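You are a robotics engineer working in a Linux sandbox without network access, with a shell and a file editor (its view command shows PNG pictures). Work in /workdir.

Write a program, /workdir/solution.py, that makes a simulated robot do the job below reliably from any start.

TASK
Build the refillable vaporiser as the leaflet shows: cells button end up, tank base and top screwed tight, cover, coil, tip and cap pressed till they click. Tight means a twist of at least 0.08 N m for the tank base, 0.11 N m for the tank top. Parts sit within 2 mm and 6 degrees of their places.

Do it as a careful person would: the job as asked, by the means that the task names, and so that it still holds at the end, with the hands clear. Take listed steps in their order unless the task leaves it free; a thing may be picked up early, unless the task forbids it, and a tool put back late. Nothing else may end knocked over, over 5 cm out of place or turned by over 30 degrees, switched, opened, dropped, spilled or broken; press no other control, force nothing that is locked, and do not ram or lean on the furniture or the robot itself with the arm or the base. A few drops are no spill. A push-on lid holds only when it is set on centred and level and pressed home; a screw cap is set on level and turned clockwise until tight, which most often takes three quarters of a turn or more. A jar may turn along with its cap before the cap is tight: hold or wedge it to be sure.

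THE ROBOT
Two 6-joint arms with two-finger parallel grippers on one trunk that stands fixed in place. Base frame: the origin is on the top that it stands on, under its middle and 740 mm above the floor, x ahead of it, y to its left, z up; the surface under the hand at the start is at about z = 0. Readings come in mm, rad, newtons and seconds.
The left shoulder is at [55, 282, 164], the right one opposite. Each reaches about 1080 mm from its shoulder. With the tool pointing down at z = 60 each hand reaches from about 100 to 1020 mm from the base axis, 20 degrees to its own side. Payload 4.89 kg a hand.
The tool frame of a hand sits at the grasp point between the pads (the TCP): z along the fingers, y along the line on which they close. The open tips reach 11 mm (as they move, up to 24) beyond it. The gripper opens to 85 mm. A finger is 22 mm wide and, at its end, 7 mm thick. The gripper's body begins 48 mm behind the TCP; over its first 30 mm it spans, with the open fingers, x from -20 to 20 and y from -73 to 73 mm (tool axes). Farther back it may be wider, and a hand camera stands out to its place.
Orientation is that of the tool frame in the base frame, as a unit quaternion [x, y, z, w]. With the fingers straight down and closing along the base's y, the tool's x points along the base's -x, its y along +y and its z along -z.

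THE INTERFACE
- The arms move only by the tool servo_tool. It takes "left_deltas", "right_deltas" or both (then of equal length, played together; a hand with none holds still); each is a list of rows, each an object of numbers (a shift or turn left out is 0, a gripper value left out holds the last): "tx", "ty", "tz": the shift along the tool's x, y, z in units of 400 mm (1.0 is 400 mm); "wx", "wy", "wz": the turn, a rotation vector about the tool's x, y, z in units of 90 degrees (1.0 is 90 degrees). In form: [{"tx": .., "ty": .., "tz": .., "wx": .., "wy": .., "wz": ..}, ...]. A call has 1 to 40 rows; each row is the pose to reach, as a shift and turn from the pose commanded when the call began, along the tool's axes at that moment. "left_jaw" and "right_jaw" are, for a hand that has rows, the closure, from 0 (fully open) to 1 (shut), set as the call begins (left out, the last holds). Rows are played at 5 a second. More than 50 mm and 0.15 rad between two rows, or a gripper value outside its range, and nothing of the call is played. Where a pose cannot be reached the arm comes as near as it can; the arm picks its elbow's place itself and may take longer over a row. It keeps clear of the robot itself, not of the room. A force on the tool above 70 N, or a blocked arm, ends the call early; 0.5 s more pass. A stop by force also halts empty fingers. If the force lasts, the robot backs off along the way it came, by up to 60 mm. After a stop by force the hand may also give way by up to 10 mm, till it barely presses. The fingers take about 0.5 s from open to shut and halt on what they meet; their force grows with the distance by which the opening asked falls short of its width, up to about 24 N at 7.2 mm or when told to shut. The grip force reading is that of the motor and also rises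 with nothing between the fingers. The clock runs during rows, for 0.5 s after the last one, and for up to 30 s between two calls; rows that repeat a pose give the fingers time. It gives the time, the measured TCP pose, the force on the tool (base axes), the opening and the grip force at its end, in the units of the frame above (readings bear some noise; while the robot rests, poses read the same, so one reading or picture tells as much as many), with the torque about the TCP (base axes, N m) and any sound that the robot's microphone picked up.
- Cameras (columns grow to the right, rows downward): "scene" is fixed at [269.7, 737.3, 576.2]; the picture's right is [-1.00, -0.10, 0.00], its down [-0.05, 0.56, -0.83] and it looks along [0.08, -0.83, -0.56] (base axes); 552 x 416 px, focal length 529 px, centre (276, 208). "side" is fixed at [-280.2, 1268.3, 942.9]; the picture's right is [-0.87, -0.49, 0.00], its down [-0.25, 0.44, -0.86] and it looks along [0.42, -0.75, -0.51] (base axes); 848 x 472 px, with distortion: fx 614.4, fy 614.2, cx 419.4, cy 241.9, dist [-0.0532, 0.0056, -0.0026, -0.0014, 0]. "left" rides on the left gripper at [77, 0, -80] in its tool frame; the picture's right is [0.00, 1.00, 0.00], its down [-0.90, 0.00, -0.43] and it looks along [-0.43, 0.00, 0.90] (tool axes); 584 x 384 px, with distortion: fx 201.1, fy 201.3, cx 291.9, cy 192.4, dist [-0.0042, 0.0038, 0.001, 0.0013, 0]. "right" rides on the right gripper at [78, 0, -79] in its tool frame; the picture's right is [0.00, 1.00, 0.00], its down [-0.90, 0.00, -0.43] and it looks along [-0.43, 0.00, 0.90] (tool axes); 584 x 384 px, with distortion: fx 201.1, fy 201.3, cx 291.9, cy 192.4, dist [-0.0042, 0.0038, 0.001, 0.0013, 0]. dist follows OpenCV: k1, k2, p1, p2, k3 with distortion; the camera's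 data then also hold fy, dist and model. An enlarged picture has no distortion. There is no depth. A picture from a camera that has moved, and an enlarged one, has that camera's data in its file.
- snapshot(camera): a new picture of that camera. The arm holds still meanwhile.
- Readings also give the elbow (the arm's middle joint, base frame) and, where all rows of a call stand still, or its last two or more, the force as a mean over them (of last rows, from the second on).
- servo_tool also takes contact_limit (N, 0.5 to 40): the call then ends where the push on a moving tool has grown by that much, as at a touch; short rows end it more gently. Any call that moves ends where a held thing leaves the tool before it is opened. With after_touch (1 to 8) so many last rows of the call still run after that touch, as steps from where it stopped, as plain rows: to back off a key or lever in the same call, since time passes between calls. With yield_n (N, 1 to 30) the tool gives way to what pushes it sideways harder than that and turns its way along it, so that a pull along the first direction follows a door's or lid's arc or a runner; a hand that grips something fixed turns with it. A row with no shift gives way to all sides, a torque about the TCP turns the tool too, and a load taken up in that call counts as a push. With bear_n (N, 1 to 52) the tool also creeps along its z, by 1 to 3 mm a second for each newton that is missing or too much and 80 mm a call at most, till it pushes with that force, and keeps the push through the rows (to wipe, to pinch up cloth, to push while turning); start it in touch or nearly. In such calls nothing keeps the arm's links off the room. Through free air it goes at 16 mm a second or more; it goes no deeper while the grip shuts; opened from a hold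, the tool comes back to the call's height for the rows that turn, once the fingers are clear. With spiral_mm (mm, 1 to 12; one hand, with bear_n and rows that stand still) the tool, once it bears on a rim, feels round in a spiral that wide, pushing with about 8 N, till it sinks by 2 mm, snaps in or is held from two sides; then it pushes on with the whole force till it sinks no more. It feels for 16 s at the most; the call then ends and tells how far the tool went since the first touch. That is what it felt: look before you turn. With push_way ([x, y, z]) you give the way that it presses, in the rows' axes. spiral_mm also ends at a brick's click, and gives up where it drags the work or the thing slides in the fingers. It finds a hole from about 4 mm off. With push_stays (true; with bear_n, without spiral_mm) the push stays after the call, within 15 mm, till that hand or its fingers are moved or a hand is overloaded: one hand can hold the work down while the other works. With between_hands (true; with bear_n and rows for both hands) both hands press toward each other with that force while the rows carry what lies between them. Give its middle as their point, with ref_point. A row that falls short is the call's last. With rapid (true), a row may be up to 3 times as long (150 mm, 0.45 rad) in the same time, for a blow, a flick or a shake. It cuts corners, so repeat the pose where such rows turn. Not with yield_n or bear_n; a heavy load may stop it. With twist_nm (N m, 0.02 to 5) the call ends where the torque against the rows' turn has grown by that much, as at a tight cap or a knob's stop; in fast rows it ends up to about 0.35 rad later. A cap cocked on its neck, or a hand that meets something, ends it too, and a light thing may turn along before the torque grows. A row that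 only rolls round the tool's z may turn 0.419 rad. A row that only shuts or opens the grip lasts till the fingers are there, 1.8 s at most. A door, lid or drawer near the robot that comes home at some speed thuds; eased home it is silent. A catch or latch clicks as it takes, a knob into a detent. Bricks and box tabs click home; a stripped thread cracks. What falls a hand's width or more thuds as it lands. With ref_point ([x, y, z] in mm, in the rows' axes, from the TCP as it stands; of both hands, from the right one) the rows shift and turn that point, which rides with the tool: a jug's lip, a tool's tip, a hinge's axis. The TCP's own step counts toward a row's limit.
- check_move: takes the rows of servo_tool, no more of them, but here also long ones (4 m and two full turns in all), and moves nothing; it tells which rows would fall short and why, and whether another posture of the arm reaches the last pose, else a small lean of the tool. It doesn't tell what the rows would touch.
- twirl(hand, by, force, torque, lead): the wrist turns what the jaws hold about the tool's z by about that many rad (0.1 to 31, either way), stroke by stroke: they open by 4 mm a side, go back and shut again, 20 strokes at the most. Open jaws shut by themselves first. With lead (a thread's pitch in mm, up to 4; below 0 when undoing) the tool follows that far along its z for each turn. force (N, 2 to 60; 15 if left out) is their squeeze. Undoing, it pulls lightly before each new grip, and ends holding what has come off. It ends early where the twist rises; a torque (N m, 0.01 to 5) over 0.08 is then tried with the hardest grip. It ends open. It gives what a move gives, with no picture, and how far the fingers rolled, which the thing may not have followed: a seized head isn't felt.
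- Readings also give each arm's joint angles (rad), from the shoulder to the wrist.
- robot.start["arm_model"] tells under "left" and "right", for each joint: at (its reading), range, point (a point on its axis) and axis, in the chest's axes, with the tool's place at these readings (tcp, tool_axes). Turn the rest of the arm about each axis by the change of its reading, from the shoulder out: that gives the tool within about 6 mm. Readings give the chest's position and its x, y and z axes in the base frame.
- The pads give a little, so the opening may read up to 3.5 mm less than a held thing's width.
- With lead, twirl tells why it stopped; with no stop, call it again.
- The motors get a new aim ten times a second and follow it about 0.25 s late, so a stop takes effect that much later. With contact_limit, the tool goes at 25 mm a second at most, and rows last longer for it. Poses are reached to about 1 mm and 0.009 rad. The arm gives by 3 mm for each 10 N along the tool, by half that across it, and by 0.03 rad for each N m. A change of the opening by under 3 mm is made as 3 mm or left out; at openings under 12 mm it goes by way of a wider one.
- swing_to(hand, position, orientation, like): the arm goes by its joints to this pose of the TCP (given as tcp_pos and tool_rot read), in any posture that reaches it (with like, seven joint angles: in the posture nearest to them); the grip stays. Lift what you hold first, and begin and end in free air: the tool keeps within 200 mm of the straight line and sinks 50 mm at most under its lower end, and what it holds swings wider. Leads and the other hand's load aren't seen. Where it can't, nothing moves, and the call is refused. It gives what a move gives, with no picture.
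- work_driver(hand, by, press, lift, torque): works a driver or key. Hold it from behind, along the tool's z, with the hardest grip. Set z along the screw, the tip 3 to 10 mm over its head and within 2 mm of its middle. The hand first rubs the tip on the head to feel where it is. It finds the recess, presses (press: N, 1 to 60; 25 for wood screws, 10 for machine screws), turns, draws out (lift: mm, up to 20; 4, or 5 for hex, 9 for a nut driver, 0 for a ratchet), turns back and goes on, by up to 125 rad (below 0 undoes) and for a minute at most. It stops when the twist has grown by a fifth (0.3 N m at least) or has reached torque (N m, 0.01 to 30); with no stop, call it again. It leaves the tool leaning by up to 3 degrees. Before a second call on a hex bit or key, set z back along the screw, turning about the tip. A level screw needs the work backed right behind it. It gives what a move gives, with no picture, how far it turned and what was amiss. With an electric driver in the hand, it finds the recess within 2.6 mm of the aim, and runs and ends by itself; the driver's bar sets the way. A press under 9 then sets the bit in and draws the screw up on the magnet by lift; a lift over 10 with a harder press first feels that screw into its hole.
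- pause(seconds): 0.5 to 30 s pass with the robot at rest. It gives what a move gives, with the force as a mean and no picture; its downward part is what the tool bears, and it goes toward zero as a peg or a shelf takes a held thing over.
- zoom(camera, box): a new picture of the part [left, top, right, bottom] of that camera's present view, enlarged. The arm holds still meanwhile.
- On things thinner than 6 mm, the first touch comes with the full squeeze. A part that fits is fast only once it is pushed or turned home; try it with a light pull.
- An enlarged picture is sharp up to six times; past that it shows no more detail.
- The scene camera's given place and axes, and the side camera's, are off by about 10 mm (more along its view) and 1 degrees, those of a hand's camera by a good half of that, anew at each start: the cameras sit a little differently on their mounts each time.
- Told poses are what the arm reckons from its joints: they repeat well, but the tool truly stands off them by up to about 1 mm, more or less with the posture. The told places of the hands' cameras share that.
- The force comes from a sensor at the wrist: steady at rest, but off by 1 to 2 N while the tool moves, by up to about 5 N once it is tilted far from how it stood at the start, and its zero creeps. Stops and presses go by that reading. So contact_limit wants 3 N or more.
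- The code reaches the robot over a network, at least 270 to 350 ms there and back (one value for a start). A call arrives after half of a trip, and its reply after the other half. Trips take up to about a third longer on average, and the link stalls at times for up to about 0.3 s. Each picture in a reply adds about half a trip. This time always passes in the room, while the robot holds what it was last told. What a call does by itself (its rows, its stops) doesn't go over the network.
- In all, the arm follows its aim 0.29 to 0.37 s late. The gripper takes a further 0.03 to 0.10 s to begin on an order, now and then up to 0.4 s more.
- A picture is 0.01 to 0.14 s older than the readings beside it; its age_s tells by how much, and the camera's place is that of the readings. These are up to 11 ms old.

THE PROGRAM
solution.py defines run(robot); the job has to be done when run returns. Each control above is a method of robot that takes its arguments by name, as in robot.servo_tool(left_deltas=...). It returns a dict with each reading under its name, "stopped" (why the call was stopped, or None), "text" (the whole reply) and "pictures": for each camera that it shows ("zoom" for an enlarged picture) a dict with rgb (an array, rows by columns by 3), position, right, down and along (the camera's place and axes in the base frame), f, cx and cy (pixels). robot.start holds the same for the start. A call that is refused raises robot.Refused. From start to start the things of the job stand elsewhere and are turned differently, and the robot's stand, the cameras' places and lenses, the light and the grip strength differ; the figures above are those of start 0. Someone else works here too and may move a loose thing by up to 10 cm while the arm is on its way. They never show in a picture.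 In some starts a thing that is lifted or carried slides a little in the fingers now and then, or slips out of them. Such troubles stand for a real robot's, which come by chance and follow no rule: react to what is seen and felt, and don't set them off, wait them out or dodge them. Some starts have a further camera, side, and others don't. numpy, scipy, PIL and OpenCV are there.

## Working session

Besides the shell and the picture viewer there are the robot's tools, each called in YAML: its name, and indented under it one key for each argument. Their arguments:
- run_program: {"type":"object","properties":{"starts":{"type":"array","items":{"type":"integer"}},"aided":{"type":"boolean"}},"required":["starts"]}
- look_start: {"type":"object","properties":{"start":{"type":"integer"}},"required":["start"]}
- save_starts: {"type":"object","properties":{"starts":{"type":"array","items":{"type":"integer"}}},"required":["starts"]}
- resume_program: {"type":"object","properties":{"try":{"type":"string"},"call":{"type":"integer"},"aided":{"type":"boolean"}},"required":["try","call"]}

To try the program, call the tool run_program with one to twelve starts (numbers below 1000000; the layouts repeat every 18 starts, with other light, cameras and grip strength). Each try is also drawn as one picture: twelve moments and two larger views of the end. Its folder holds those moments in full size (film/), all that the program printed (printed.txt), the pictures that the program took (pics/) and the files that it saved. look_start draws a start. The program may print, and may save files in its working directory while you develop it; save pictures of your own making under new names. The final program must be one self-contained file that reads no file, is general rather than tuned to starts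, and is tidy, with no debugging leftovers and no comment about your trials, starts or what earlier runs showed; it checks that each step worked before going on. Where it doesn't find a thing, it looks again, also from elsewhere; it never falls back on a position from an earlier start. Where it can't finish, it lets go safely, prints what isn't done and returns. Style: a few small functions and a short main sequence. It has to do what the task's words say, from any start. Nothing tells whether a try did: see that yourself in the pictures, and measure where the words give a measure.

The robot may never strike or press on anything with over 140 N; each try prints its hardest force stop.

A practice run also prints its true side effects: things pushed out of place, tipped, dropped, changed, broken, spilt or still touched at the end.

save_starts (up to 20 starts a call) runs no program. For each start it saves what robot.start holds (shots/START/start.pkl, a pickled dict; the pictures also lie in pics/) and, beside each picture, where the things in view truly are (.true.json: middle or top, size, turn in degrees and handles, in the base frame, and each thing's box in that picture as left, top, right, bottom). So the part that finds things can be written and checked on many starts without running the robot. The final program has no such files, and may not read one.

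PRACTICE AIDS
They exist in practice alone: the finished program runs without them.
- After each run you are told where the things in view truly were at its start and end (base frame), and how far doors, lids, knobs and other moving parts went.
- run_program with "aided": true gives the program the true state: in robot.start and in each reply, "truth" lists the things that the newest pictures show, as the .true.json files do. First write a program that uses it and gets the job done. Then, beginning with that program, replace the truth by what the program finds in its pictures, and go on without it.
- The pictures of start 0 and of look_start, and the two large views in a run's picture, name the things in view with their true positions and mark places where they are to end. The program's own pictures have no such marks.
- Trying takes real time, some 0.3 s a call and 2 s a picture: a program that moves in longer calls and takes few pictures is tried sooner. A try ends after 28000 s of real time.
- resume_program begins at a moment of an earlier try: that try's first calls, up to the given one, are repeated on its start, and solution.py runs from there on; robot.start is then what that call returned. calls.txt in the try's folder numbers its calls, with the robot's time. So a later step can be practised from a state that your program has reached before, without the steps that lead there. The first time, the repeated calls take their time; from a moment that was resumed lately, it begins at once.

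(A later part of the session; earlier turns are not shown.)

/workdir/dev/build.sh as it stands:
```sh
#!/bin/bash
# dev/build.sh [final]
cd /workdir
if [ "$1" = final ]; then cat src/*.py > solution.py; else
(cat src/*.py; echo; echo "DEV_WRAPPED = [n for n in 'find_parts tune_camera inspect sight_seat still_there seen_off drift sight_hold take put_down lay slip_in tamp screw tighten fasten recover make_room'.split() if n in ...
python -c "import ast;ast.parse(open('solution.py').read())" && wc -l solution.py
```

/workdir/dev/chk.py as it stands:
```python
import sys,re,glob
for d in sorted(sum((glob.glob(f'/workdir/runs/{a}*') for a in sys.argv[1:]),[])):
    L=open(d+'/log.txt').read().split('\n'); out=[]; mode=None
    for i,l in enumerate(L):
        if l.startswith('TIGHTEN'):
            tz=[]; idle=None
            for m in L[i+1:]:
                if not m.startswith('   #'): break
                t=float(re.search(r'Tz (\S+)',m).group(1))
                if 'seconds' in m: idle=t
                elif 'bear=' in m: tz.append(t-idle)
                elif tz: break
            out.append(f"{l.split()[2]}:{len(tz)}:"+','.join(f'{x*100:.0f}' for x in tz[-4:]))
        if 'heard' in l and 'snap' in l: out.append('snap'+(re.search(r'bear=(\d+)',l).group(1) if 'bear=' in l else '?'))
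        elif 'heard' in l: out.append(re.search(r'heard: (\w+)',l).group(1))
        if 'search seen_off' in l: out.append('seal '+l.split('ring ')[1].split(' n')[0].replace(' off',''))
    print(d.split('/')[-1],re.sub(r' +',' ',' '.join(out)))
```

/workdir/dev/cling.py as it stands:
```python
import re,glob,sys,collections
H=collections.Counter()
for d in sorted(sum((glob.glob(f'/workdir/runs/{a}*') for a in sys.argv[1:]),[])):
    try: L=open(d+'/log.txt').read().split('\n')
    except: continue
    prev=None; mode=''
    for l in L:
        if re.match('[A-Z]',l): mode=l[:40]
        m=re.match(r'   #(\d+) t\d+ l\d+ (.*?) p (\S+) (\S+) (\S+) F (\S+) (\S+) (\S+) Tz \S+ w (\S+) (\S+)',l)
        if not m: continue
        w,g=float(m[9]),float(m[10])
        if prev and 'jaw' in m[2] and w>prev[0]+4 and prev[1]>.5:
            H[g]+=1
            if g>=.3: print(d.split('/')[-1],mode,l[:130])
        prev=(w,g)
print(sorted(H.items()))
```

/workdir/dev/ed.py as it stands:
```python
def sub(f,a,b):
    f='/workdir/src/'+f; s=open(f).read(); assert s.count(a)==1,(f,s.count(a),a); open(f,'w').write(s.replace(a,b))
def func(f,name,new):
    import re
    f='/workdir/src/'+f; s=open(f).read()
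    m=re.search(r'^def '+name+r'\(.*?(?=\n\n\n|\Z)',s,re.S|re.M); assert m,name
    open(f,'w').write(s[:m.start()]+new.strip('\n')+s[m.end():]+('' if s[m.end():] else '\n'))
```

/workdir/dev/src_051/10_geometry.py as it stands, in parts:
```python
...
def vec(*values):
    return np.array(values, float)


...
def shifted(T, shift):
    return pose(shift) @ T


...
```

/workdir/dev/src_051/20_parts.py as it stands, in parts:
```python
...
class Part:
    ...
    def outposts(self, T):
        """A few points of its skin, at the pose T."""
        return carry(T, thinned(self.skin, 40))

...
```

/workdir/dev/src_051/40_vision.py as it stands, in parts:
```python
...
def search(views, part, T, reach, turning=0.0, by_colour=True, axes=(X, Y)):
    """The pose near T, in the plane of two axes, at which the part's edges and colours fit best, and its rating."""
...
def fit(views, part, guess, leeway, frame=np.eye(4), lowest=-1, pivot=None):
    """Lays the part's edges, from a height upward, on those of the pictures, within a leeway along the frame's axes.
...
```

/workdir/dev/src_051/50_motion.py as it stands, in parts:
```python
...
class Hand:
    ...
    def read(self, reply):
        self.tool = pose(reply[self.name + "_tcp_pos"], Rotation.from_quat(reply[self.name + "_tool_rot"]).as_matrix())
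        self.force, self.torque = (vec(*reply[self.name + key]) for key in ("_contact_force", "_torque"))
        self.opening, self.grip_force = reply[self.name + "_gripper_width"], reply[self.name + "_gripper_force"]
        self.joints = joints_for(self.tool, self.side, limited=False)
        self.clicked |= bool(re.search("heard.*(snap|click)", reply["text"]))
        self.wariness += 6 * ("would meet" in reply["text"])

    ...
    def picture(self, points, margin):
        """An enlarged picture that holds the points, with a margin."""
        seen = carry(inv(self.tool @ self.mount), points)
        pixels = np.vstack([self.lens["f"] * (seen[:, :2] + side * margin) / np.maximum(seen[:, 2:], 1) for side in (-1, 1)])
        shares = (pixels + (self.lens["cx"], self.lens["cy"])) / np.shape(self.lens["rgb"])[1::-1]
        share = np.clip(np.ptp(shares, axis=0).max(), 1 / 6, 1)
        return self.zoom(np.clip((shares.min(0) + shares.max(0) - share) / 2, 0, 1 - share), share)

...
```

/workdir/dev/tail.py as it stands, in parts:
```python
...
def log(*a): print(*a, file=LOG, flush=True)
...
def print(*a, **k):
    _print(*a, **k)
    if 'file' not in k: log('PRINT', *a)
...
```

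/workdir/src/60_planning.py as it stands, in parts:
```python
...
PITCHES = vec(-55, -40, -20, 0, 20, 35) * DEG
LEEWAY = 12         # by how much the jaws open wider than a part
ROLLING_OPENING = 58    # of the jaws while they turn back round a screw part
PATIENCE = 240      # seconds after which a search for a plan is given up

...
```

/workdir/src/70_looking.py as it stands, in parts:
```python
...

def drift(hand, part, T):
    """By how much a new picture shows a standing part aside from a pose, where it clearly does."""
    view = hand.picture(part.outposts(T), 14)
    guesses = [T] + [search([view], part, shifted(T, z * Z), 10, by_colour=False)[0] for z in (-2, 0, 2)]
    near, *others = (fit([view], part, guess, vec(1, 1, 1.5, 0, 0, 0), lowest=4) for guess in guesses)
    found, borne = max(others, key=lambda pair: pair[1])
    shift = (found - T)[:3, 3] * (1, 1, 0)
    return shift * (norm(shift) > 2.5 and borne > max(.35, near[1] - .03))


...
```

```bash
cd /workdir; python - <<'E'
import sys; sys.path.insert(0,'dev')
from ed import sub, func
func('70_looking.py','drift','''def drift(hand, part, T):
    """By how much a new picture shows a standing part aside from a pose, where it clearly does."""
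    view = hand.picture(part.outposts(T), 18)
    guesses = [T] + [search([view], part, shifted(T, z * Z), 13, by_colour=False)[0] for z in (-3, -1, 1)]
    found, borne = max((fit([view], part, guess, vec(1, 1, 1.5, 0, 0, 0), lowest=4) for guess in guesses),
                       key=lambda pair: pair[1])
    shift = (found - T)[:3, 3] * (1, 1, 0)
    return shift * (norm(shift) > 2.5 and borne > .42)
''')
sub('60_planning.py','''LEEWAY = 12         # by how much the jaws open wider than a part
''','''LEEWAY = 12             # by how much the jaws open wider than a part
''')
sub('60_planning.py','PATIENCE = 240      #','PATIENCE = 240          #')
E
python - <<'E'
import re,glob,collections
C=collections.Counter()
for d in sorted(sum((glob.glob(f'/workdir/runs/{a}*') for a in '041 043 044 045 046 047 048 051'.split()),[])):
    try: L=open(d+'/log.txt').read().split('\n')
    except: continue
    part=None; ev=[]; n=0
    for l in L:
        if l.startswith('INSPECT'): part=' '.join(l.split()[1:-2])
        if l.startswith('TAKE'):
            n+=1; C[part]+=1
            if part=='body': ev.append('BODYMOVE')
        if l.startswith('PRINT Setback'):
            if 'left the tool' in l or 'slipped' in l: ev.append('slip:'+part)
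            elif 'slid' in l: ev.append('slid:'+part)
            elif 'has moved' in l: ev.append('moved:'+l.split('the ')[1][:-10])
    k=int(d.split('start')[1]); print(d[14:],'L%d'%(k%18),n,' '.join(ev))
print(C)
E
```

```text
041_start39 L3 15 
041_start42 L6 15 BODYMOVE moved:tube
041_start46 L10 16 moved:drip tip
041_start48 L12 21 slip:tank base slip:tank base slip:air ring slip:tank top slip:drip tip
041_start49 L13 17 
041_start50 L14 16 BODYMOVE
043_start38 L2 12 
043_start43 L7 15 
043_start45 L9 17 
043_start47 L11 18 slip:tank base
043_start51 L15 14 
043_start52 L16 9 BODYMOVE
043_start53 L17 20 slip:tube
044_start56 L2 14 
044_start58 L4 15 moved:dust cap
044_start59 L5 14 
044_start61 L7 11 slip:first cell
044_start63 L9 19 slip:cover slip:drip tip slip:dust cap
044_start66 L12 18 moved:tube
044_start70 L16 18 BODYMOVE slip:coil
044_start71 L17 19 slip:tube moved:tube
048_start74 L2 17 moved:tank base
048_start76 L4 17 
048_start78 L6 22 BODYMOVE BODYMOVE slip:tank base slip:drip tip
048_start79 L7 20 slip:first cell slip:first cell slip:coil moved:tube
048_start81 L9 18 moved:cover
048_start84 L12 13 
048_start86 L14 18 BODYMOVE moved:tank top
048_start88 L16 23 BODYMOVE moved:coil slip:dust cap slip:dust cap
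051_start100 L10 16 BODYMOVE
051_start101 L11 18 moved:drip tip
051_start103 L13 17 
051_start105 L15 16 slid:seal ring
051_start107 L17 19 slip:seal ring slip:seal ring slip:dust cap
051_start90 L0 10 
051_start91 L1 15 
051_start93 L3 15 
Counter({'drip tip': 96, 'coil': 93, 'tank base': 56, 'tube': 53, 'cover': 50, 'dust cap': 45, 'tank top': 44, 'second cell': 43, 'first cell': 40, 'air ring': 39, 'seal ring': 39, 'body': 9})
```

```bash
cd /workdir; dev/build.sh; python dev/p2.py 6 16 2>&1 | cut -c1-260
```

```text
1848 solution.py
6 16 body [480, -220] 35>35 | roll -0.4 2.6 | coil [240, 14] 0>0 | coil [240, 0] 35>-55 | roll -1.5 4.2 | tip [260, 0] -55>35
16 23 body [180, 120] -0>0 | cover [140, -140] 20>20 | roll -1.6 4.0 | coil [150, -130] 20>20 | coil [140, -140] 35>-55 | tube [400, 280] -20>-20 | roll -1.6 4.0 | tip [280, -20] 35>-55 | cap [280, -20] 20>20
```

run_program:
  starts: [95,98,108,110,114,115,117,124]
  aided: true

```text
start 95: the program ran to its end; ended at 1606 s after 761 calls; force stops 0; side effects: none; picture: runs/058_start95/film.png
truly, at the start (base frame, mm): vaporiser body middle [162.0, 196.0, 38.0], turned 148.0 degrees; battery cell middle [353.0, 190.0, 33.0], turned -129.0 degrees; battery cell middle [180.0, 22.0, 33.0], turned -130.0 degrees; air ring middle [234.0, -179.0, 17.0], turned -90.0 degrees; seal ring middle [234.0, -231.0, 16.0], turned -90.0 degrees; tank tube middle [256.0, -43.0, 13.0], turned 100.0 degrees; cell cover middle [320.0, -1.0, 8.0], turned -95.0 degrees; tank base middle [260.0, -310.0, 15.0], turned 129.0 degrees; heating coil middle [140.0, -28.0, 6.0], turned 118.0 degrees; tank top middle [74.0, -55.0, 12.0], turned -170.0 degrees; drip tip middle [310.0, -88.0, 8.0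], turned -151.0 degrees; dust cap middle [134.0, -241.0, 7.0], turned -64.0 degrees; leaflet middle [508.0, 565.0, 133.0], turned -90.0 degrees; leaflet middle [530.0, -51.0, 133.0], turned -89.0 degrees; dosing plunger middle [284.0, 350.0, 63.0], turned -90.0 degrees; dosing plunger middle [284.0, 306.0, 63.0], turned -90.0 degrees
truly, at the end (base frame, mm): vaporiser body middle [158.0, 200.0, 38.0], turned 155.0 degrees; battery cell middle [162.0, 198.0, 39.0], turned -149.0 degrees; battery cell middle [183.0, 188.0, 39.0], turned -68.0 degrees; air ring middle [135.0, 211.0, 89.0], turned 19.0 degrees; seal ring middle [135.0, 211.0, 95.0], turned -59.0 degrees; tank tube middle [135.0, 211.0, 110.0], turned 137.0 degrees; cell cover middle [173.0, 193.0, 68.0], turned -25.0 degrees; tank base middle [135.0, 211.0, 87.0], turned -152.0 degrees; heating coil middle [135.0, 211.0, 106.0], turned 18.0 degrees; tank top middle [135.0, 211.0, 123.0], turned -63.0 degrees; drip tip middle [135.0, 211.0, 140.0], turned 31.0 degrees; dust cap middle [135.0, 211.0, 147.0], turned -45.0 degrees; dosing plunger middle [284.0, 306.0, 63.0], turned -90.0 degrees; thumb nut middle [194.0, 315.0, 9.0], turned -90.0 degrees; dosing plunger middle [284.0, 350.0, 63.0], turned -90.0 degrees; guide plate middle [154.0, 565.0, 20.0], turned -90.0 degrees
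Setback: the tank top has slipped out
Setback: the drip tip has slipped out
The vaporiser is built.

start 98: the program ran to its end; ended at 1328 s after 632 calls; force stops 0; side effects: none; picture: runs/058_start98/film.png
truly, at the start (base frame, mm): vaporiser body middle [186.0, 156.0, 38.0], turned 126.0 degrees; battery cell middle [338.0, 213.0, 33.0], turned -79.0 degrees; battery cell middle [98.0, 59.0, 33.0], turned 161.0 degrees; air ring middle [234.0, -79.0, 17.0], turned -90.0 degrees; seal ring middle [234.0, -131.0, 16.0], turned -90.0 degrees; tank tube middle [247.0, 336.0, 13.0], turned 142.0 degrees; cell cover middle [189.0, 36.0, 8.0], turned -138.0 degrees; tank base middle [148.0, -43.0, 15.0], turned -57.0 degrees; heating coil middle [48.0, 114.0, 6.0], turned -63.0 degrees; tank top middle [126.0, -107.0, 12.0], turned 49.0 degrees; drip tip middle [198.0, -214.0, 8.0], turned -9.0 degrees; dust cap middle [424.0, -186.0, 7.0], turned 96.0 degrees; leaflet middle [508.0, 87.0, 133.0], turned -95.0 degrees; dosing plunger middle [284.0, 406.0, 63.0], turned -90.0 degrees; dosing plunger middle [284.0, 450.0, 63.0], turned -90.0 degrees; dosing plunger middle [284.0, 494.0, 63.0], turned -90.0 degrees
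truly, at the end (base frame, mm): vaporiser body middle [178.0, 171.0, 38.0], turned 119.0 degrees; battery cell middle [180.0, 167.0, 39.0], turned -65.0 degrees; air ring middle [166.0, 193.0, 89.0], turned -62.0 degrees; seal ring middle [166.0, 194.0, 95.0], turned -34.0 degrees; tank tube middle [166.0, 194.0, 110.0], turned 153.0 degrees; cell cover middle [186.0, 157.0, 68.0], turned -61.0 degrees; tank base middle [166.0, 193.0, 87.0], turned -44.0 degrees; tank top middle [166.0, 193.0, 123.0], turned 73.0 degrees; drip tip middle [166.0, 193.0, 140.0], turned -64.0 degrees; dust cap middle [166.0, 193.0, 147.0], turned 64.0 degrees; dosing plunger middle [284.0, 406.0, 63.0], turned -90.0 degrees; thumb nut middle [194.0, 415.0, 9.0], turned -90.0 degrees; dosing plunger middle [284.0, 450.0, 63.0], turned -90.0 degrees; dosing plunger middle [284.0, 494.0, 63.0], turned -90.0 degrees; thumb nut middle [194.0, 485.0, 9.0], turned -90.0 degrees; leaflet middle [508.0, 87.0, 133.0], turned -95.0 degrees
The vaporiser is built.

start 108: the program ran to its end; ended at 1042 s after 529 calls; force stops 0; side effects: none; picture: runs/058_start108/film.png
truly, at the start (base frame, mm): vaporiser body middle [365.0, 113.0, 38.0], turned 58.0 degrees; battery cell middle [327.0, 284.0, 33.0], turned 132.0 degrees; battery cell middle [287.0, 39.0, 33.0], turned -77.0 degrees; air ring middle [334.0, -79.0, 17.0], turned -89.0 degrees; seal ring middle [334.0, -131.0, 16.0], turned -90.0 degrees; tank tube middle [252.0, 110.0, 13.0], turned 132.0 degrees; cell cover middle [447.0, 291.0, 8.0], turned -8.0 degrees; tank base middle [245.0, -107.0, 15.0], turned 160.0 degrees; heating coil middle [405.0, 29.0, 6.0], turned -63.0 degrees; tank top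 middle [467.0, -205.0, 12.0], turned 139.0 degrees; drip tip middle [105.0, -83.0, 8.0], turned 130.0 degrees; dust cap middle [233.0, -22.0, 7.0], turned 60.0 degrees; leaflet middle [608.0, 665.0, 133.0], turned -90.0 degrees; dosing plunger middle [384.0, 406.0, 63.0], turned -90.0 degrees; dosing plunger middle [384.0, 450.0, 63.0], turned -90.0 degrees; dosing plunger middle [384.0, 494.0, 63.0], turned -90.0 degrees
truly, at the end (base frame, mm): vaporiser body middle [367.0, 114.0, 38.0], turned 55.0 degrees; battery cell middle [350.0, 91.0, 39.0], turned 131.0 degrees; battery cell middle [364.0, 110.0, 39.0], turned -38.0 degrees; air ring middle [381.0, 134.0, 89.0], turned -109.0 degrees; seal ring middle [381.0, 135.0, 95.0], turned -48.0 degrees; tank tube middle [381.0, 134.0, 110.0], turned 157.0 degrees; cell cover middle [357.0, 100.0, 68.0], turned 55.0 degrees; tank base middle [381.0, 134.0, 87.0], turned -146.0 degrees; tank top middle [381.0, 134.0, 123.0], turned 163.0 degrees; drip tip middle [381.0, 134.0, 140.0], turned 87.0 degrees; dust cap middle [381.0, 134.0, 147.0], turned 100.0 degrees; leaflet middle [618.0, 68.0, 133.0], turned -94.0 degrees; dosing plunger middle [384.0, 406.0, 63.0], turned -90.0 degrees; dosing plunger middle [384.0, 450.0, 63.0], turned -90.0 degrees; thumb nut middle [294.0, 415.0, 9.0], turned -90.0 degrees; dosing plunger middle [384.0, 494.0, 63.0], turned -90.0 degrees
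The vaporiser is built.

start 110: the program ran to its end; ended at 1349 s after 660 calls; force stops 0; side effects: none; picture: runs/058_start110/film.png
truly, at the start (base frame, mm): vaporiser body middle [256.0, 112.0, 38.0], turned -58.0 degrees; battery cell middle [272.0, 200.0, 33.0], turned 115.0 degrees; battery cell middle [408.0, 95.0, 33.0], turned -95.0 degrees; air ring middle [334.0, -79.0, 17.0], turned -90.0 degrees; seal ring middle [334.0, -131.0, 16.0], turned -90.0 degrees; tank tube middle [470.0, 67.0, 13.0], turned -39.0 degrees; cell cover middle [447.0, -12.0, 8.0], turned 94.0 degrees; tank base middle [353.0, -220.0, 15.0], turned -71.0 degrees; tank top middle [574.0, -209.0, 12.0], turned -86.0 degrees; drip tip middle [364.0, 141.0, 8.0], turned -123.0 degrees; dust cap middle [274.0, -237.0, 7.0], turned 28.0 degrees; leaflet middle [614.0, 41.0, 133.0], turned -89.0 degrees; dosing plunger middle [384.0, 406.0, 63.0], turned -90.0 degrees; dosing plunger middle [384.0, 450.0, 63.0], turned -90.0 degrees; dosing plunger middle [384.0, 494.0, 63.0], turned -90.0 degrees
truly, at the end (base frame, mm): vaporiser body middle [268.0, 111.0, 38.0], turned -78.0 degrees; battery cell middle [267.0, 116.0, 39.0], turned 125.0 degrees; battery cell middle [262.0, 139.0, 39.0], turned -114.0 degrees; air ring middle [273.0, 87.0, 89.0], turned -50.0 degrees; seal ring middle [273.0, 86.0, 95.0], turned -101.0 degrees; tank tube middle [273.0, 86.0, 110.0], turned -64.0 degrees; cell cover middle [265.0, 127.0, 68.0], turned 102.0 degrees; tank base middle [273.0, 86.0, 87.0], turned -74.0 degrees; tank top middle [273.0, 86.0, 123.0], turned -56.0 degrees; drip tip middle [273.0, 86.0, 140.0], turned -60.0 degrees; dust cap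 middle [273.0, 86.0, 147.0], turned 87.0 degrees; leaflet middle [614.0, 41.0, 133.0], turned -89.0 degrees; dosing plunger middle [384.0, 406.0, 63.0], turned -90.0 degrees; thumb nut middle [294.0, 415.0, 9.0], turned -90.0 degrees; dosing plunger middle [384.0, 450.0, 63.0], turned -90.0 degrees
Setback: the cover has moved
The vaporiser is built.

start 114: the program ran to its end; ended at 1511 s after 769 calls; force stops 0; side effects: none; picture: runs/058_start114/film.png
truly, at the start (base frame, mm): vaporiser body middle [375.0, -109.0, 38.0], turned 126.0 degrees; battery cell middle [392.0, 53.0, 33.0], turned -155.0 degrees; battery cell middle [247.0, 39.0, 33.0], turned 138.0 degrees; air ring middle [284.0, -179.0, 17.0], turned -90.0 degrees; seal ring middle [284.0, -231.0, 16.0], turned -90.0 degrees; tank tube middle [257.0, 114.0, 13.0], turned -103.0 degrees; cell cover middle [169.0, 149.0, 8.0], turned 77.0 degrees; tank base middle [75.0, -222.0, 15.0], turned -87.0 degrees; heating coil middle [209.0, -139.0, 6.0], turned -84.0 degrees; tank top middle [351.0, 4.0, 12.0], turned 111.0 degrees; drip tip middle [212.0, -99.0, 8.0], turned -180.0 degrees; dust cap middle [166.0, -228.0, 7.0], turned 143.0 degrees; leaflet middle [555.0, 71.0, 133.0], turned -94.0 degrees; dosing plunger middle [334.0, 306.0, 63.0], turned -90.0 degrees; dosing plunger middle [334.0, 350.0, 63.0], turned -90.0 degrees; dosing plunger middle [334.0, 394.0, 63.0], turned -90.0 degrees
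truly, at the end (base frame, mm): vaporiser body middle [517.0, -278.0, 38.0], turned -153.0 degrees; battery cell middle [542.0, -265.0, 39.0], turned -144.0 degrees; battery cell middle [521.0, -276.0, 39.0], turned 169.0 degrees; air ring middle [494.0, -289.0, 89.0], turned -130.0 degrees; seal ring middle [494.0, -290.0, 95.0], turned 173.0 degrees; tank tube middle [494.0, -289.0, 110.0], turned -98.0 degrees; cell cover middle [532.0, -270.0, 68.0], turned 28.0 degrees; heating coil middle [494.0, -289.0, 106.0], turned 47.0 degrees; tank top middle [494.0, -289.0, 123.0], turned 91.0 degrees; drip tip middle [494.0, -289.0, 140.0], turned 61.0 degrees; dust cap middle [494.0, -289.0, 147.0], turned -159.0 degrees; leaflet middle [555.0, 71.0, 133.0], turned -94.0 degrees
Setback: the left arm fell short: stopped in row 13 (left hand): the held thing left the tool; the commanded pose is now the measured one
Setback: the left arm fell short: stopped in row 25 (left hand): the held thing left the tool; the commanded pose is now the measured one
The vaporiser is built.

start 115: the program ran to its end; ended at 1350 s after 637 calls; force stops 0; side effects: none; picture: runs/058_start115/film.png
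truly, at the start (base frame, mm): vaporiser body middle [160.0, 22.0, 38.0], turned 24.0 degrees; battery cell middle [388.0, 10.0, 33.0], turned -75.0 degrees; battery cell middle [214.0, 97.0, 33.0], turned 111.0 degrees; air ring middle [284.0, -229.0, 17.0], turned -90.0 degrees; seal ring middle [284.0, -281.0, 16.0], turned -90.0 degrees; tank tube middle [269.0, 62.0, 13.0], turned -67.0 degrees; cell cover middle [346.0, -57.0, 8.0], turned 32.0 degrees; tank base middle [254.0, -2.0, 15.0], turned -172.0 degrees; heating coil middle [151.0, -379.0, 6.0], turned 56.0 degrees; tank top middle [236.0, -152.0, 12.0], turned -179.0 degrees; drip tip middle [166.0, -191.0, 8.0], turned -119.0 degrees; dust cap middle [270.0, -455.0, 7.0], turned 74.0 degrees; leaflet middle [555.0, -7.0, 133.0], turned -83.0 degrees; dosing plunger middle [334.0, 256.0, 63.0], turned -90.0 degrees; dosing plunger middle [334.0, 300.0, 63.0], turned -90.0 degrees; dosing plunger middle [334.0, 344.0, 63.0], turned -90.0 degrees
truly, at the end (base frame, mm): vaporiser body middle [164.0, 19.0, 38.0], turned 26.0 degrees; battery cell middle [139.0, 7.0, 39.0], turned -65.0 degrees; battery cell middle [160.0, 17.0, 39.0], turned 92.0 degrees; air ring middle [186.0, 30.0, 89.0], turned -122.0 degrees; seal ring middle [186.0, 30.0, 95.0], turned -105.0 degrees; tank tube middle [186.0, 30.0, 110.0], turned -81.0 degrees; cell cover middle [149.0, 12.0, 68.0], turned 27.0 degrees; tank base middle [187.0, 30.0, 87.0], turned -160.0 degrees; tank top middle [187.0, 30.0, 123.0], turned 165.0 degrees; drip tip middle [187.0, 30.0, 140.0], turned 59.0 degrees; dust cap middle [187.0, 30.0, 147.0], turned -6.0 degrees; dosing plunger middle [334.0, 256.0, 63.0], turned -90.0 degrees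; thumb nut middle [244.0, 265.0, 9.0], turned -90.0 degrees; dosing plunger middle [334.0, 300.0, 63.0], turned -90.0 degrees; dosing plunger middle [334.0, 344.0, 63.0], turned -90.0 degrees; thumb nut middle [244.0, 335.0, 9.0], turned -90.0 degrees
Setback: the left arm fell short: stopped in row 3 (left hand): the held thing left the tool; the commanded pose is now the measured one
The vaporiser is built.

start 117: the program ran to its end; ended at 1373 s after 658 calls; force stops 0; side effects: none; picture: runs/058_start117/film.png
truly, at the start (base frame, mm): vaporiser body middle [25.0, -204.0, 38.0], turned 71.0 degrees; battery cell middle [286.0, 327.0, 9.0], turned 179.0 degrees; battery cell middle [238.0, 39.0, 33.0], turned -85.0 degrees; air ring middle [234.0, -79.0, 17.0], turned -90.0 degrees; seal ring middle [234.0, -131.0, 16.0], turned -90.0 degrees; tank tube middle [122.0, 98.0, 13.0], turned 102.0 degrees; cell cover middle [11.0, 197.0, 8.0], turned -30.0 degrees; tank base middle [119.0, -231.0, 15.0], turned -51.0 degrees; heating coil middle [222.0, -221.0, 6.0], turned 61.0 degrees; tank top middle [298.0, 57.0, 12.0], turned -154.0 degrees; drip tip middle [188.0, -114.0, 8.0], turned -32.0 degrees; dust cap middle [137.0, -164.0, 7.0], turned 20.0 degrees; leaflet middle [517.0, 8.0, 133.0], turned -93.0 degrees
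truly, at the end (base frame, mm): vaporiser body middle [445.0, 282.0, 38.0], turned 114.0 degrees; battery cell middle [447.0, 278.0, 39.0], turned 33.0 degrees; battery cell middle [457.0, 256.0, 39.0], turned -31.0 degrees; air ring middle [435.0, 305.0, 89.0], turned -83.0 degrees; seal ring middle [435.0, 305.0, 95.0], turned 25.0 degrees; tank tube middle [434.0, 305.0, 110.0], turned 111.0 degrees; cell cover middle [452.0, 267.0, 68.0], turned -65.0 degrees; tank base middle [435.0, 305.0, 87.0], turned 19.0 degrees; heating coil middle [435.0, 305.0, 106.0], turned -3.0 degrees; tank top middle [435.0, 305.0, 123.0], turned -96.0 degrees; drip tip middle [435.0, 305.0, 140.0], turned 112.0 degrees; dust cap middle [435.0, 305.0, 147.0], turned 27.0 degrees; dosing plunger middle [284.0, 406.0, 63.0], turned -90.0 degrees; dosing plunger middle [284.0, 450.0, 63.0], turned -90.0 degrees; dosing plunger middle [284.0, 494.0, 63.0], turned -90.0 degrees; leaflet middle [517.0, 8.0, 133.0], turned -93.0 degrees
The vaporiser is built.

start 124: the program ran to its end; ended at 1454 s after 712 calls; force stops 0; side effects: none; picture: runs/058_start124/film.png
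truly, at the start (base frame, mm): vaporiser body middle [268.0, 42.0, 38.0], turned -45.0 degrees; battery cell middle [318.0, 223.0, 33.0], turned 138.0 degrees; battery cell middle [107.0, 53.0, 33.0], turned 53.0 degrees; air ring middle [234.0, -179.0, 17.0], turned -90.0 degrees; seal ring middle [234.0, -231.0, 16.0], turned -86.0 degrees; tank tube middle [26.0, -145.0, 13.0], turned 98.0 degrees; cell cover middle [73.0, -67.0, 8.0], turned 146.0 degrees; tank base middle [334.0, -62.0, 15.0], turned -54.0 degrees; heating coil middle [110.0, -4.0, 6.0], turned -76.0 degrees; tank top middle [202.0, -34.0, 12.0], turned -171.0 degrees; drip tip middle [277.0, -89.0, 8.0], turned 8.0 degrees; dust cap middle [430.0, -268.0, 7.0], turned -16.0 degrees; leaflet middle [487.0, 3.0, 133.0], turned -92.0 degrees; dosing plunger middle [284.0, 306.0, 63.0], turned -90.0 degrees; dosing plunger middle [284.0, 350.0, 63.0], turned -90.0 degrees; dosing plunger middle [284.0, 394.0, 63.0], turned -90.0 degrees
truly, at the end (base frame, mm): vaporiser body middle [189.0, 118.0, 38.0], turned -56.0 degrees; battery cell middle [186.0, 122.0, 39.0], turned 97.0 degrees; battery cell middle [173.0, 141.0, 39.0], turned 131.0 degrees; air ring middle [203.0, 97.0, 89.0], turned -88.0 degrees; seal ring middle [203.0, 97.0, 95.0], turned -19.0 degrees; tank tube middle [203.0, 97.0, 110.0], turned 58.0 degrees; cell cover middle [180.0, 132.0, 68.0], turned -56.0 degrees; tank base middle [203.0, 97.0, 87.0], turned -50.0 degrees; heating coil middle [203.0, 97.0, 106.0], turned 147.0 degrees; tank top middle [203.0, 97.0, 123.0], turned 179.0 degrees; drip tip middle [203.0, 97.0, 140.0], turned 65.0 degrees; dust cap middle [203.0, 97.0, 147.0], turned 2.0 degrees; dosing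 plunger middle [284.0, 306.0, 63.0], turned -90.0 degrees; dosing plunger middle [284.0, 350.0, 63.0], turned -90.0 degrees; thumb nut middle [194.0, 315.0, 9.0], turned -90.0 degrees; leaflet middle [487.0, 3.0, 133.0], turned -92.0 degrees
Setback: the coil has moved
The vaporiser is built.
```

```bash
cd /workdir; cp solution.py dev/sol_058.py; cp -r src dev/src_058; python dev/chk.py 058; grep -l -E "leant|hardest press|force stop" runs/058*/log.txt; python dev/cling.py 058; python - <<'E'
import re,glob,numpy as np
for d in sorted(glob.glob('/workdir/runs/058*')):
    L=open(d+'/log.txt').read().split('\n'); out=[]
    for i,l in enumerate(L):
        if l.startswith('DRIFT'):
            F=[m for m in L[i+1:i+9] if m.startswith('  fit') and 'drift' in m][:4]
            P=[(float(re.search(r'borne (\S+)',m)[1]),np.array(re.search(r'-> \[(.*?)\]',m)[1].split(),float),np.array(re.search(r'moved \[(.*?)\]',m)[1].split(),float),np.array(re.search(r'truth@\d+ \[(.*?)\]',m)[1].split(),float)) for m in F]
            T=P[0][1]-P[0][2]; b=max(P,key=lambda p:p[0])
            out.append('%s%.2f/%.1f/%.1f'%(l.split()[2][0],b[0],np.linalg.norm((b[1]-T)[:2]),np.linalg.norm(b[3][:2])))
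    print(d[-8:],' '.join(out))
E
```

```text
058_start108 snap30 base:6:10,7,13,21 snap20 seal 0.24 [-0. -0.3 0.1] top:7:11,12,12,22 snap30 snap20
058_start110 snap30 base:4:11,8,14,25 snap20 seal 0.28 [ 0.5 -0.5 0.1] top:12:9,9,11,12 top:4:12,16,11,18 snap30 snap20
058_start114 snap30 base:5:11,7,10,23 thud snap30 seal 0.28 [ 0.2 -0.9 0.4] top:12:14,17,15,16 top:6:15,10,10,25 thud snap30 snap20
058_start115 snap20 base:4:10,7,8,25 snap20 seal 0.19 [ 1.6 -2.4 1.3] top:4:10,14,12,18 snap20 snap30
058_start117 snap30 base:3:11,10,30 snap30 seal 0.21 [1.7 0.4 0.9] top:8:11,14,17,22 snap30 snap20
058_start124 snap20 base:4:12,8,12,26 snap30 seal 0.27 [ 0.7 -0.2 0.3] top:8:17,17,9,22 snap20 snap30
058_start95 snap30 base:2:8,18 snap30 seal 0.27 [ 0.3 -0.1 0.1] top:1:21 snap30 snap20
058_start98 snap30 base:5:12,13,14,29 snap20 seal 0.28 [ 0.8 -0.4 0.4] top:5:10,14,17,21 snap30 snap30
058_start95 SIGHT_HOLD drip tip cpu 272    #698 t1487 l2 jaw=27 p 272.3 -7.4 22.9 F 0.8 -2.4 -0.3 Tz -0.25 w 26.4 0.3 
[(0.0, 131), (0.1, 123), (0.2, 13), (0.3, 1)]
start108 b0.76/0.6/0.5 b0.77/0.4/0.3 b0.77/0.1/0.4 b0.76/0.3/0.5 b0.77/0.8/0.4 t0.71/0.2/0.4 t0.72/0.2/0.2 t0.70/0.3/0.5 t0.69/0.2/0.3 t0.68/0.4/0.4 t0.68/0.6/1.6
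start110 b0.77/0.8/0.4 b0.76/0.2/0.7 b0.77/0.2/0.6 b0.79/0.3/0.6 b0.80/0.3/0.8 t0.69/1.2/1.0 t0.70/0.7/0.5 t0.72/0.7/0.7 t0.75/0.5/0.8 t0.71/0.8/0.8 t0.68/1.5/1.1 t0.68/0.1/0.4 t0.64/0.3/0.2
start114 b0.75/0.5/0.7 b0.74/0.6/0.3 b0.73/0.5/0.2 b0.77/1.0/0.7 b0.79/1.1/0.9 t0.67/0.8/0.4 t0.66/0.8/0.1 t0.63/0.6/1.2 t0.61/0.2/0.8 t0.68/0.4/1.5 t0.66/0.6/1.2 t0.69/0.4/0.4 t0.67/0.8/0.5
start115 b0.76/0.4/0.4 b0.78/0.1/0.2 b0.77/0.2/0.3 b0.80/0.2/0.2 b0.80/0.1/0.4 t0.70/0.9/0.9 t0.73/0.2/0.3 t0.72/0.6/0.4 t0.74/0.3/0.3 t0.69/0.5/1.2 t0.68/1.2/1.3
start117 b0.73/0.7/0.8 b0.72/0.7/1.0 b0.75/0.1/0.7 b0.75/0.5/0.4 b0.75/0.6/0.8 t0.63/0.9/1.3 t0.64/0.8/1.7 t0.64/0.9/1.8 t0.64/1.1/1.2 t0.68/0.5/0.5 t0.70/1.3/0.4
start124 b0.76/0.1/0.4 b0.77/0.9/0.7 b0.76/0.8/0.1 b0.77/0.5/0.2 b0.76/0.2/0.6 t0.72/0.5/0.1 t0.73/0.7/0.5 t0.75/0.4/0.6 t0.70/1.6/0.5 t0.65/0.8/1.3 t0.66/0.8/1.0
_start95 b0.80/0.2/0.2 b0.81/0.4/0.7 b0.38/11.3/13.1 b0.80/1.4/0.9 b0.79/1.0/0.1 b0.78/1.6/0.3 b0.79/1.9/1.1 b0.80/0.4/0.9 b0.81/0.5/0.7 b0.77/0.3/0.5 b0.50/1.2/3.1 t0.73/0.5/1.1 t0.75/1.2/0.9 t0.76/1.0/0.6 t0.72/0.7/0.2 t0.66/0.7/0.8 t0.65/1.1/0.6 t0.65/1.8/0.5 t0.68/1.8/0.3 t0.69/1.9/0.3
_start98 b0.78/0.2/0.5 b0.78/0.3/0.3 b0.79/0.2/0.4 b0.75/0.2/0.2 b0.75/0.0/0.2 t0.66/0.3/0.5 t0.66/0.1/1.0 t0.72/12.9/0.9 t0.67/6.4/0.4 t0.71/7.3/0.3 t0.70/0.4/0.7
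```

```bash
cd /workdir; awk '/^SCREW body tank base/{p=1} /^TAMP body tank base/{p=0} p' runs/058_start95/log.txt | grep -v -E "search drift|^DRIFT" | awk '/fit k.*drift/{c++; if(c%4!=3) next} {print}' | sed -E 's/ +/ /g; s/ z\[[^]]*\]//; s/moved \[[^]]*\] 0.0deg//' | cut -c1-140 | head -90
```

```text
SCREW body tank base cpu 98
 #175 t357 l15 bear=9 twist=0.07 p 141 208.3 115.1 F -2 3.9 9 Tz -0.01 w 24.9 41.3 
 #176 t358 l2 p 140.1 208.6 115.1 F 1.6 -0.2 -2.3 Tz -0.02 w 24.9 41.2 
 #177 t360 l2 jaw=58 p 140.2 208.5 116.2 F 1.5 -0.5 -0.2 Tz -0.03 w 57.6 0.1 
 fit k[48] drift tank base borne 0.79  -> [140. 208.8 73.7] yaw 0.0 (vs truth@178 [-0. -0.2 -1. ] tilt 0 yaw 98.0)
 #179 t362 l2 p 140.1 208.6 115.1 F 0.7 -0.8 -0.1 Tz -0.01 w 57.6 0.1 
 #180 t365 l8 p 140 208.8 115 F 0.8 -0.6 0.5 Tz -0.02 w 58.1 0.0 
 #181 t367 l2 jaw=16 p 139.9 208.8 116.3 F -0.2 -0.3 0.7 Tz -0.02 w 24.9 35.3 
 #182 t372 l13 bear=9 twist=0.07 p 139.9 208.7 116 F -2.2 2.2 8.9 Tz -0.01 w 24.9 34.9 
 #183 t373 l2 p 139.9 208.7 116 F 0.3 0.3 0.9 Tz -0.01 w 24.9 34.9 
 #184 t375 l2 jaw=58 p 139.9 208.7 116.4 F -0.2 -0.9 0.6 Tz -0.01 w 58.1 0.0 
 fit k[52] drift tank base borne 0.81  -> [139.7 208.9 73.7] yaw 0.0 (vs truth@185 [ 0.7 -0.1 -0. ] tilt 0 yaw -16.0)
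 #186 t377 l2 p 139.9 208.7 116.4 F 0 -0.6 0.3 Tz -0.01 w 58.1 0.1 
 #187 t380 l8 p 139.9 208.8 116.2 F 0.2 -0.5 -0.5 Tz -0.04 w 58.1 0.0 
 #188 t382 l2 jaw=16 p 139.8 209.1 116.5 F -1.8 0.1 1.1 Tz -0.04 w 24.9 41.4 
 #189 t388 l13 bear=9 twist=0.07 p 140.1 208.8 116.2 F -1.6 4.2 9.3 Tz 0.02 w 24.9 41.3 
 #190 t390 l2 p 139.9 208.2 117 F 0.5 -0.4 -0.9 Tz -0.02 w 24.9 41.0 
 #191 t392 l2 jaw=58 p 139.8 208.2 116.9 F 0.2 -0.3 0.5 Tz -0.02 w 57.6 0.0 
 fit k[56] drift tank base borne 0.35  -> [151.5 201.3 76.2] yaw 0.0 (vs truth@192 [14.5 -4.7 2.4] tilt 0 yaw -129.0)
 #193 t395 l2 p 139.8 208.1 118 F 0.4 -0.3 0 Tz -0.02 w 57.6 0.0 
 #194 t396 l2 p 139.8 208.1 118 F 0.4 -0.6 -0.2 Tz -0.02 w 57.6 0.0 
 #195 t398 l2 p 139.7 208.2 116.8 F 0.5 -0.5 0.1 Tz -0.02 w 57.6 0.1 
 #196 t400 l8 p 139.6 208.3 116.8 F 0.7 -0.9 0.1 Tz -0.02 w 57.6 0.1 
 #197 t403 l2 jaw=16 p 139.7 208.3 119.3 F -3.7 1 6.2 Tz -0.03 w 21.6 24.8 
 #198 t408 l13 bear=9 twist=0.07 p 141.5 207 118.5 F 0.8 -2.9 7.6 Tz 0.0 w 21.6 24.8 
 #199 t409 l2 p 140.1 207.9 119 F 1.5 -2.3 -0.1 Tz -0.01 w 21.6 24.3 
 #200 t411 l2 jaw=58 p 140.2 207.7 118.9 F 0.6 -0.9 -0.4 Tz 0.0 w 58.1 0.1 
 fit k[60] drift tank base borne 0.44  -> [143.5 206.2 78. ] yaw 0.0 (vs truth@201 [ 5.5 -0.8 4.3] tilt 0 yaw 120.0)
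 #202 t413 l2 p 139.4 208.9 118.7 F 0.3 -0.8 -0.5 Tz -0.02 w 58.3 0.1 
 #203 t416 l8 p 139.4 209 118.6 F 0.8 -0.4 0 Tz 0.0 w 58.3 0.0 
 #204 t418 l2 jaw=16 p 138.9 208.6 119.1 F 0 0.3 0.6 Tz -0.01 w 22.4 24.6 
 #205 t422 l13 bear=9 twist=0.07 p 139.4 207.9 118.3 F 1.7 -3.5 10.3 Tz -0.01 w 22.0 25.6 
 #206 t424 l2 p 139.1 208.3 118.4 F 1.9 -1.9 -0.2 Tz -0.03 w 22.0 24.8 
 #207 t425 l2 jaw=58 p 139.1 208.3 118.4 F 0.9 -0.8 -0.2 Tz -0.02 w 58.3 0.1 
 fit k[64] drift tank base borne 0.43  -> [142.7 207. 77.3] yaw 0.0 (vs truth@208 [ 4.7 -1. 4.6] tilt 0 yaw 4.0)
 #209 t428 l2 p 139.1 208.3 118.4 F 1.1 -0.7 -0.4 Tz -0.02 w 58.3 0.1 
 #210 t430 l8 p 139.3 208.6 118.4 F 1.1 -1.2 0.4 Tz -0.02 w 58.3 0.0 
 #211 t432 l2 jaw=16 p 138.7 208.8 118.5 F 0.3 -1.9 0.1 Tz -0.03 w 22.4 32.9 
 #212 t436 l13 bear=9 twist=0.07 p 138.3 208.9 117.9 F -1.8 0.4 9.2 Tz 0.01 w 22.4 32.7 
 #213 t439 l2 p 138.7 209.1 119.1 F 0.7 -1.2 0.1 Tz -0.01 w 22.4 32.8 
 #214 t441 l2 jaw=58 p 138.9 209.1 119.3 F 0.7 -0.8 0.3 Tz 0.0 w 58.3 0.0 
 fit k[68] drift tank base borne 0.43  -> [141.7 209.4 77.2] yaw 0.0 (vs truth@215 [ 4.7 -0.6 4.4] tilt 0 yaw -110.0)
 #216 t444 l2 p 139.1 209 120 F 0.2 -0.9 0.2 Tz -0.02 w 58.3 0.0 
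 #217 t445 l2 p 139.2 209 119.9 F 0.3 -0.8 0.2 Tz -0.03 w 58.3 0.0 
 #218 t446 l2 p 139 209.1 119.1 F 0.2 -0.9 0.7 Tz -0.02 w 58.3 0.0 
 #219 t449 l8 p 139 209 119 F 0 -0.7 0 Tz -0.04 w 58.3 0.1 
 #220 t452 l2 jaw=16 p 138.9 209.1 119 F 0.5 -1.1 0.2 Tz -0.03 w 22.4 32.6 
 #221 t457 l13 bear=9 twist=0.07 p 138.5 209.7 118 F -5.4 1.8 8.5 Tz 0.01 w 22.4 32.9 
 #222 t459 l2 p 138.3 209 118.3 F -2.1 0.2 1.2 Tz 0.01 w 22.4 33.0 
 #223 t461 l2 jaw=58 p 138.9 208.9 117.3 F 0.1 -1.2 0.3 Tz -0.02 w 58.3 0.1 
 fit k[72] drift tank base borne 0.35  -> [148.6 206.4 77.8] yaw 0.0 (vs truth@224 [ 9.6 -2.6 5. ] tilt 0 yaw 136.0)
 #225 t464 l2 p 139 209 118 F 0.1 -1.1 0.3 Tz -0.04 w 58.3 0.1 
 #226 t466 l8 p 138.9 209 117.8 F 0.9 -0.6 0.1 Tz -0.03 w 58.3 0.1 
 #227 t468 l2 jaw=16 p 139 209.1 118.1 F 1.1 -1.2 1.2 Tz -0.03 w 22.4 32.5 
 #228 t472 l13 bear=9 twist=0.07 p 140 208.3 117.4 F 2.5 -1.2 8.9 Tz 0.0 w 22.4 32.6 
 #229 t474 l2 p 138.5 208.4 117.8 F 2.4 -1 1.7 Tz 0.0 w 22.4 32.1 
 #230 t475 l2 jaw=58 p 138.5 208.4 117.8 F 0.4 -0.7 0.8 Tz -0.02 w 58.3 0.1 
 fit k[76] drift tank base borne 0.46  -> [141.4 208.5 75.2] yaw 0.0 (vs truth@231 [ 3.4 -0.5 3.5] tilt 0 yaw 24.0)
 #232 t478 l2 p 137.4 208.8 117.8 F 0.7 -0.9 0.4 Tz 0.0 w 58.3 0.1 
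 #233 t481 l8 p 137.4 208.9 117.7 F 0.6 -1.5 -0.1 Tz -0.01 w 58.3 0.1 
 #234 t483 l2 jaw=16 p 137.4 208.9 118 F 0.9 -0.6 0.7 Tz -0.01 w 22.0 25.4 
 #235 t487 l13 bear=9 twist=0.07 p 138.7 208.8 117.1 F 2.1 1.1 10.7 Tz 0.01 w 22.0 25.1 
 #236 t488 l2 p 137.9 208.9 117.1 F 2.5 -0.7 0.3 Tz 0.01 w 22.0 24.9 
 #237 t490 l2 jaw=58 p 138 208.8 117.1 F 0.4 -0.9 0.9 Tz 0.0 w 58.1 0.1 
 fit k[80] drift tank base borne 0.43  -> [142.4 208. 76.1] yaw 0.0 (vs truth@238 [ 5.4 -1. 4.4] tilt 0 yaw -90.0)
 #239 t492 l2 p 137.5 209.1 117.1 F 0.6 -1.4 -0.4 Tz -0.01 w 58.1 0.1 
 #240 t495 l8 p 137.3 209.3 116.9 F 0.7 -0.6 0 Tz -0.03 w 58.3 0.0 
 #241 t497 l2 jaw=16 p 137.4 209.5 117.1 F 0.6 -0.8 0.3 Tz 0.0 w 22.0 25.7 
 #242 t499 l13 bear=9 twist=0.07 p 137.8 208.9 116.9 F 0.2 -2.1 0.8 Tz -0.06 w 22.0 25.3 stopped in row 8 the torque grew by the amount aske
 #243 t501 l2 p 137.8 209 116.9 F 0.5 -2.4 0.1 Tz -0.04 w 22.0 24.6 
 #244 t502 l2 jaw=58 p 137.8 209 116.9 F 0.2 -1.1 0.3 Tz -0.01 w 58.1 0.1 
 fit k[84] drift tank base borne 0.44  -> [141.4 211.8 76.2] yaw 0.0 (vs truth@245 [4.4 2.8 4.5] tilt 0 yaw -155.0)
 #246 t505 l2 p 137.8 209 116.8 F 0.5 -0.8 0 Tz -0.01 w 58.1 0.0 
 #247 t506 l3 p 137.8 209 116.8 F 1 -1 0.2 Tz 0.0 w 58.3 0.1 
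TIGHTEN tank base cpu 104
 #248 t508 l0 seconds=0.5 p 137.8 209 116.8 F 0.7 -0.9 0.2 Tz 0.0 w 58.3 0.0 
 #249 t510 l2 jaw=16 p 137.3 209.2 117 F 0.4 -0.3 0.1 Tz -0.01 w 22.0 24.9 
 #250 t512 l3 bear=13 p 137.5 209.3 116.7 F -3 1.3 11.8 Tz 0.08 w 22.0 25.1 
 #251 t514 l3 bear=14 p 137.7 209.4 116.7 F -2.3 2.3 15.1 Tz 0.18 w 22.0 24.8 
 #252 t516 l2 p 137.8 208.9 117.8 F 0.8 -1.3 0.2 Tz -0.02 w 22.0 25.1 
 #253 t518 l2 jaw=58 p 137.7 209.1 117.7 F 1.2 -1.7 0.4 Tz -0.02 w 58.1 0.1 
 fit k[88] drift tank base borne 0.44  -> [140.1 211.9 76.4] yaw 0.0 (vs truth@254 [5.1 2.9 4.7] tilt 0 yaw -157.0)
 #255 t521 l2 p 137.7 209.1 117.7 F 1 -1.8 0.6 Tz -0.03 w 58.1 0.2 
```

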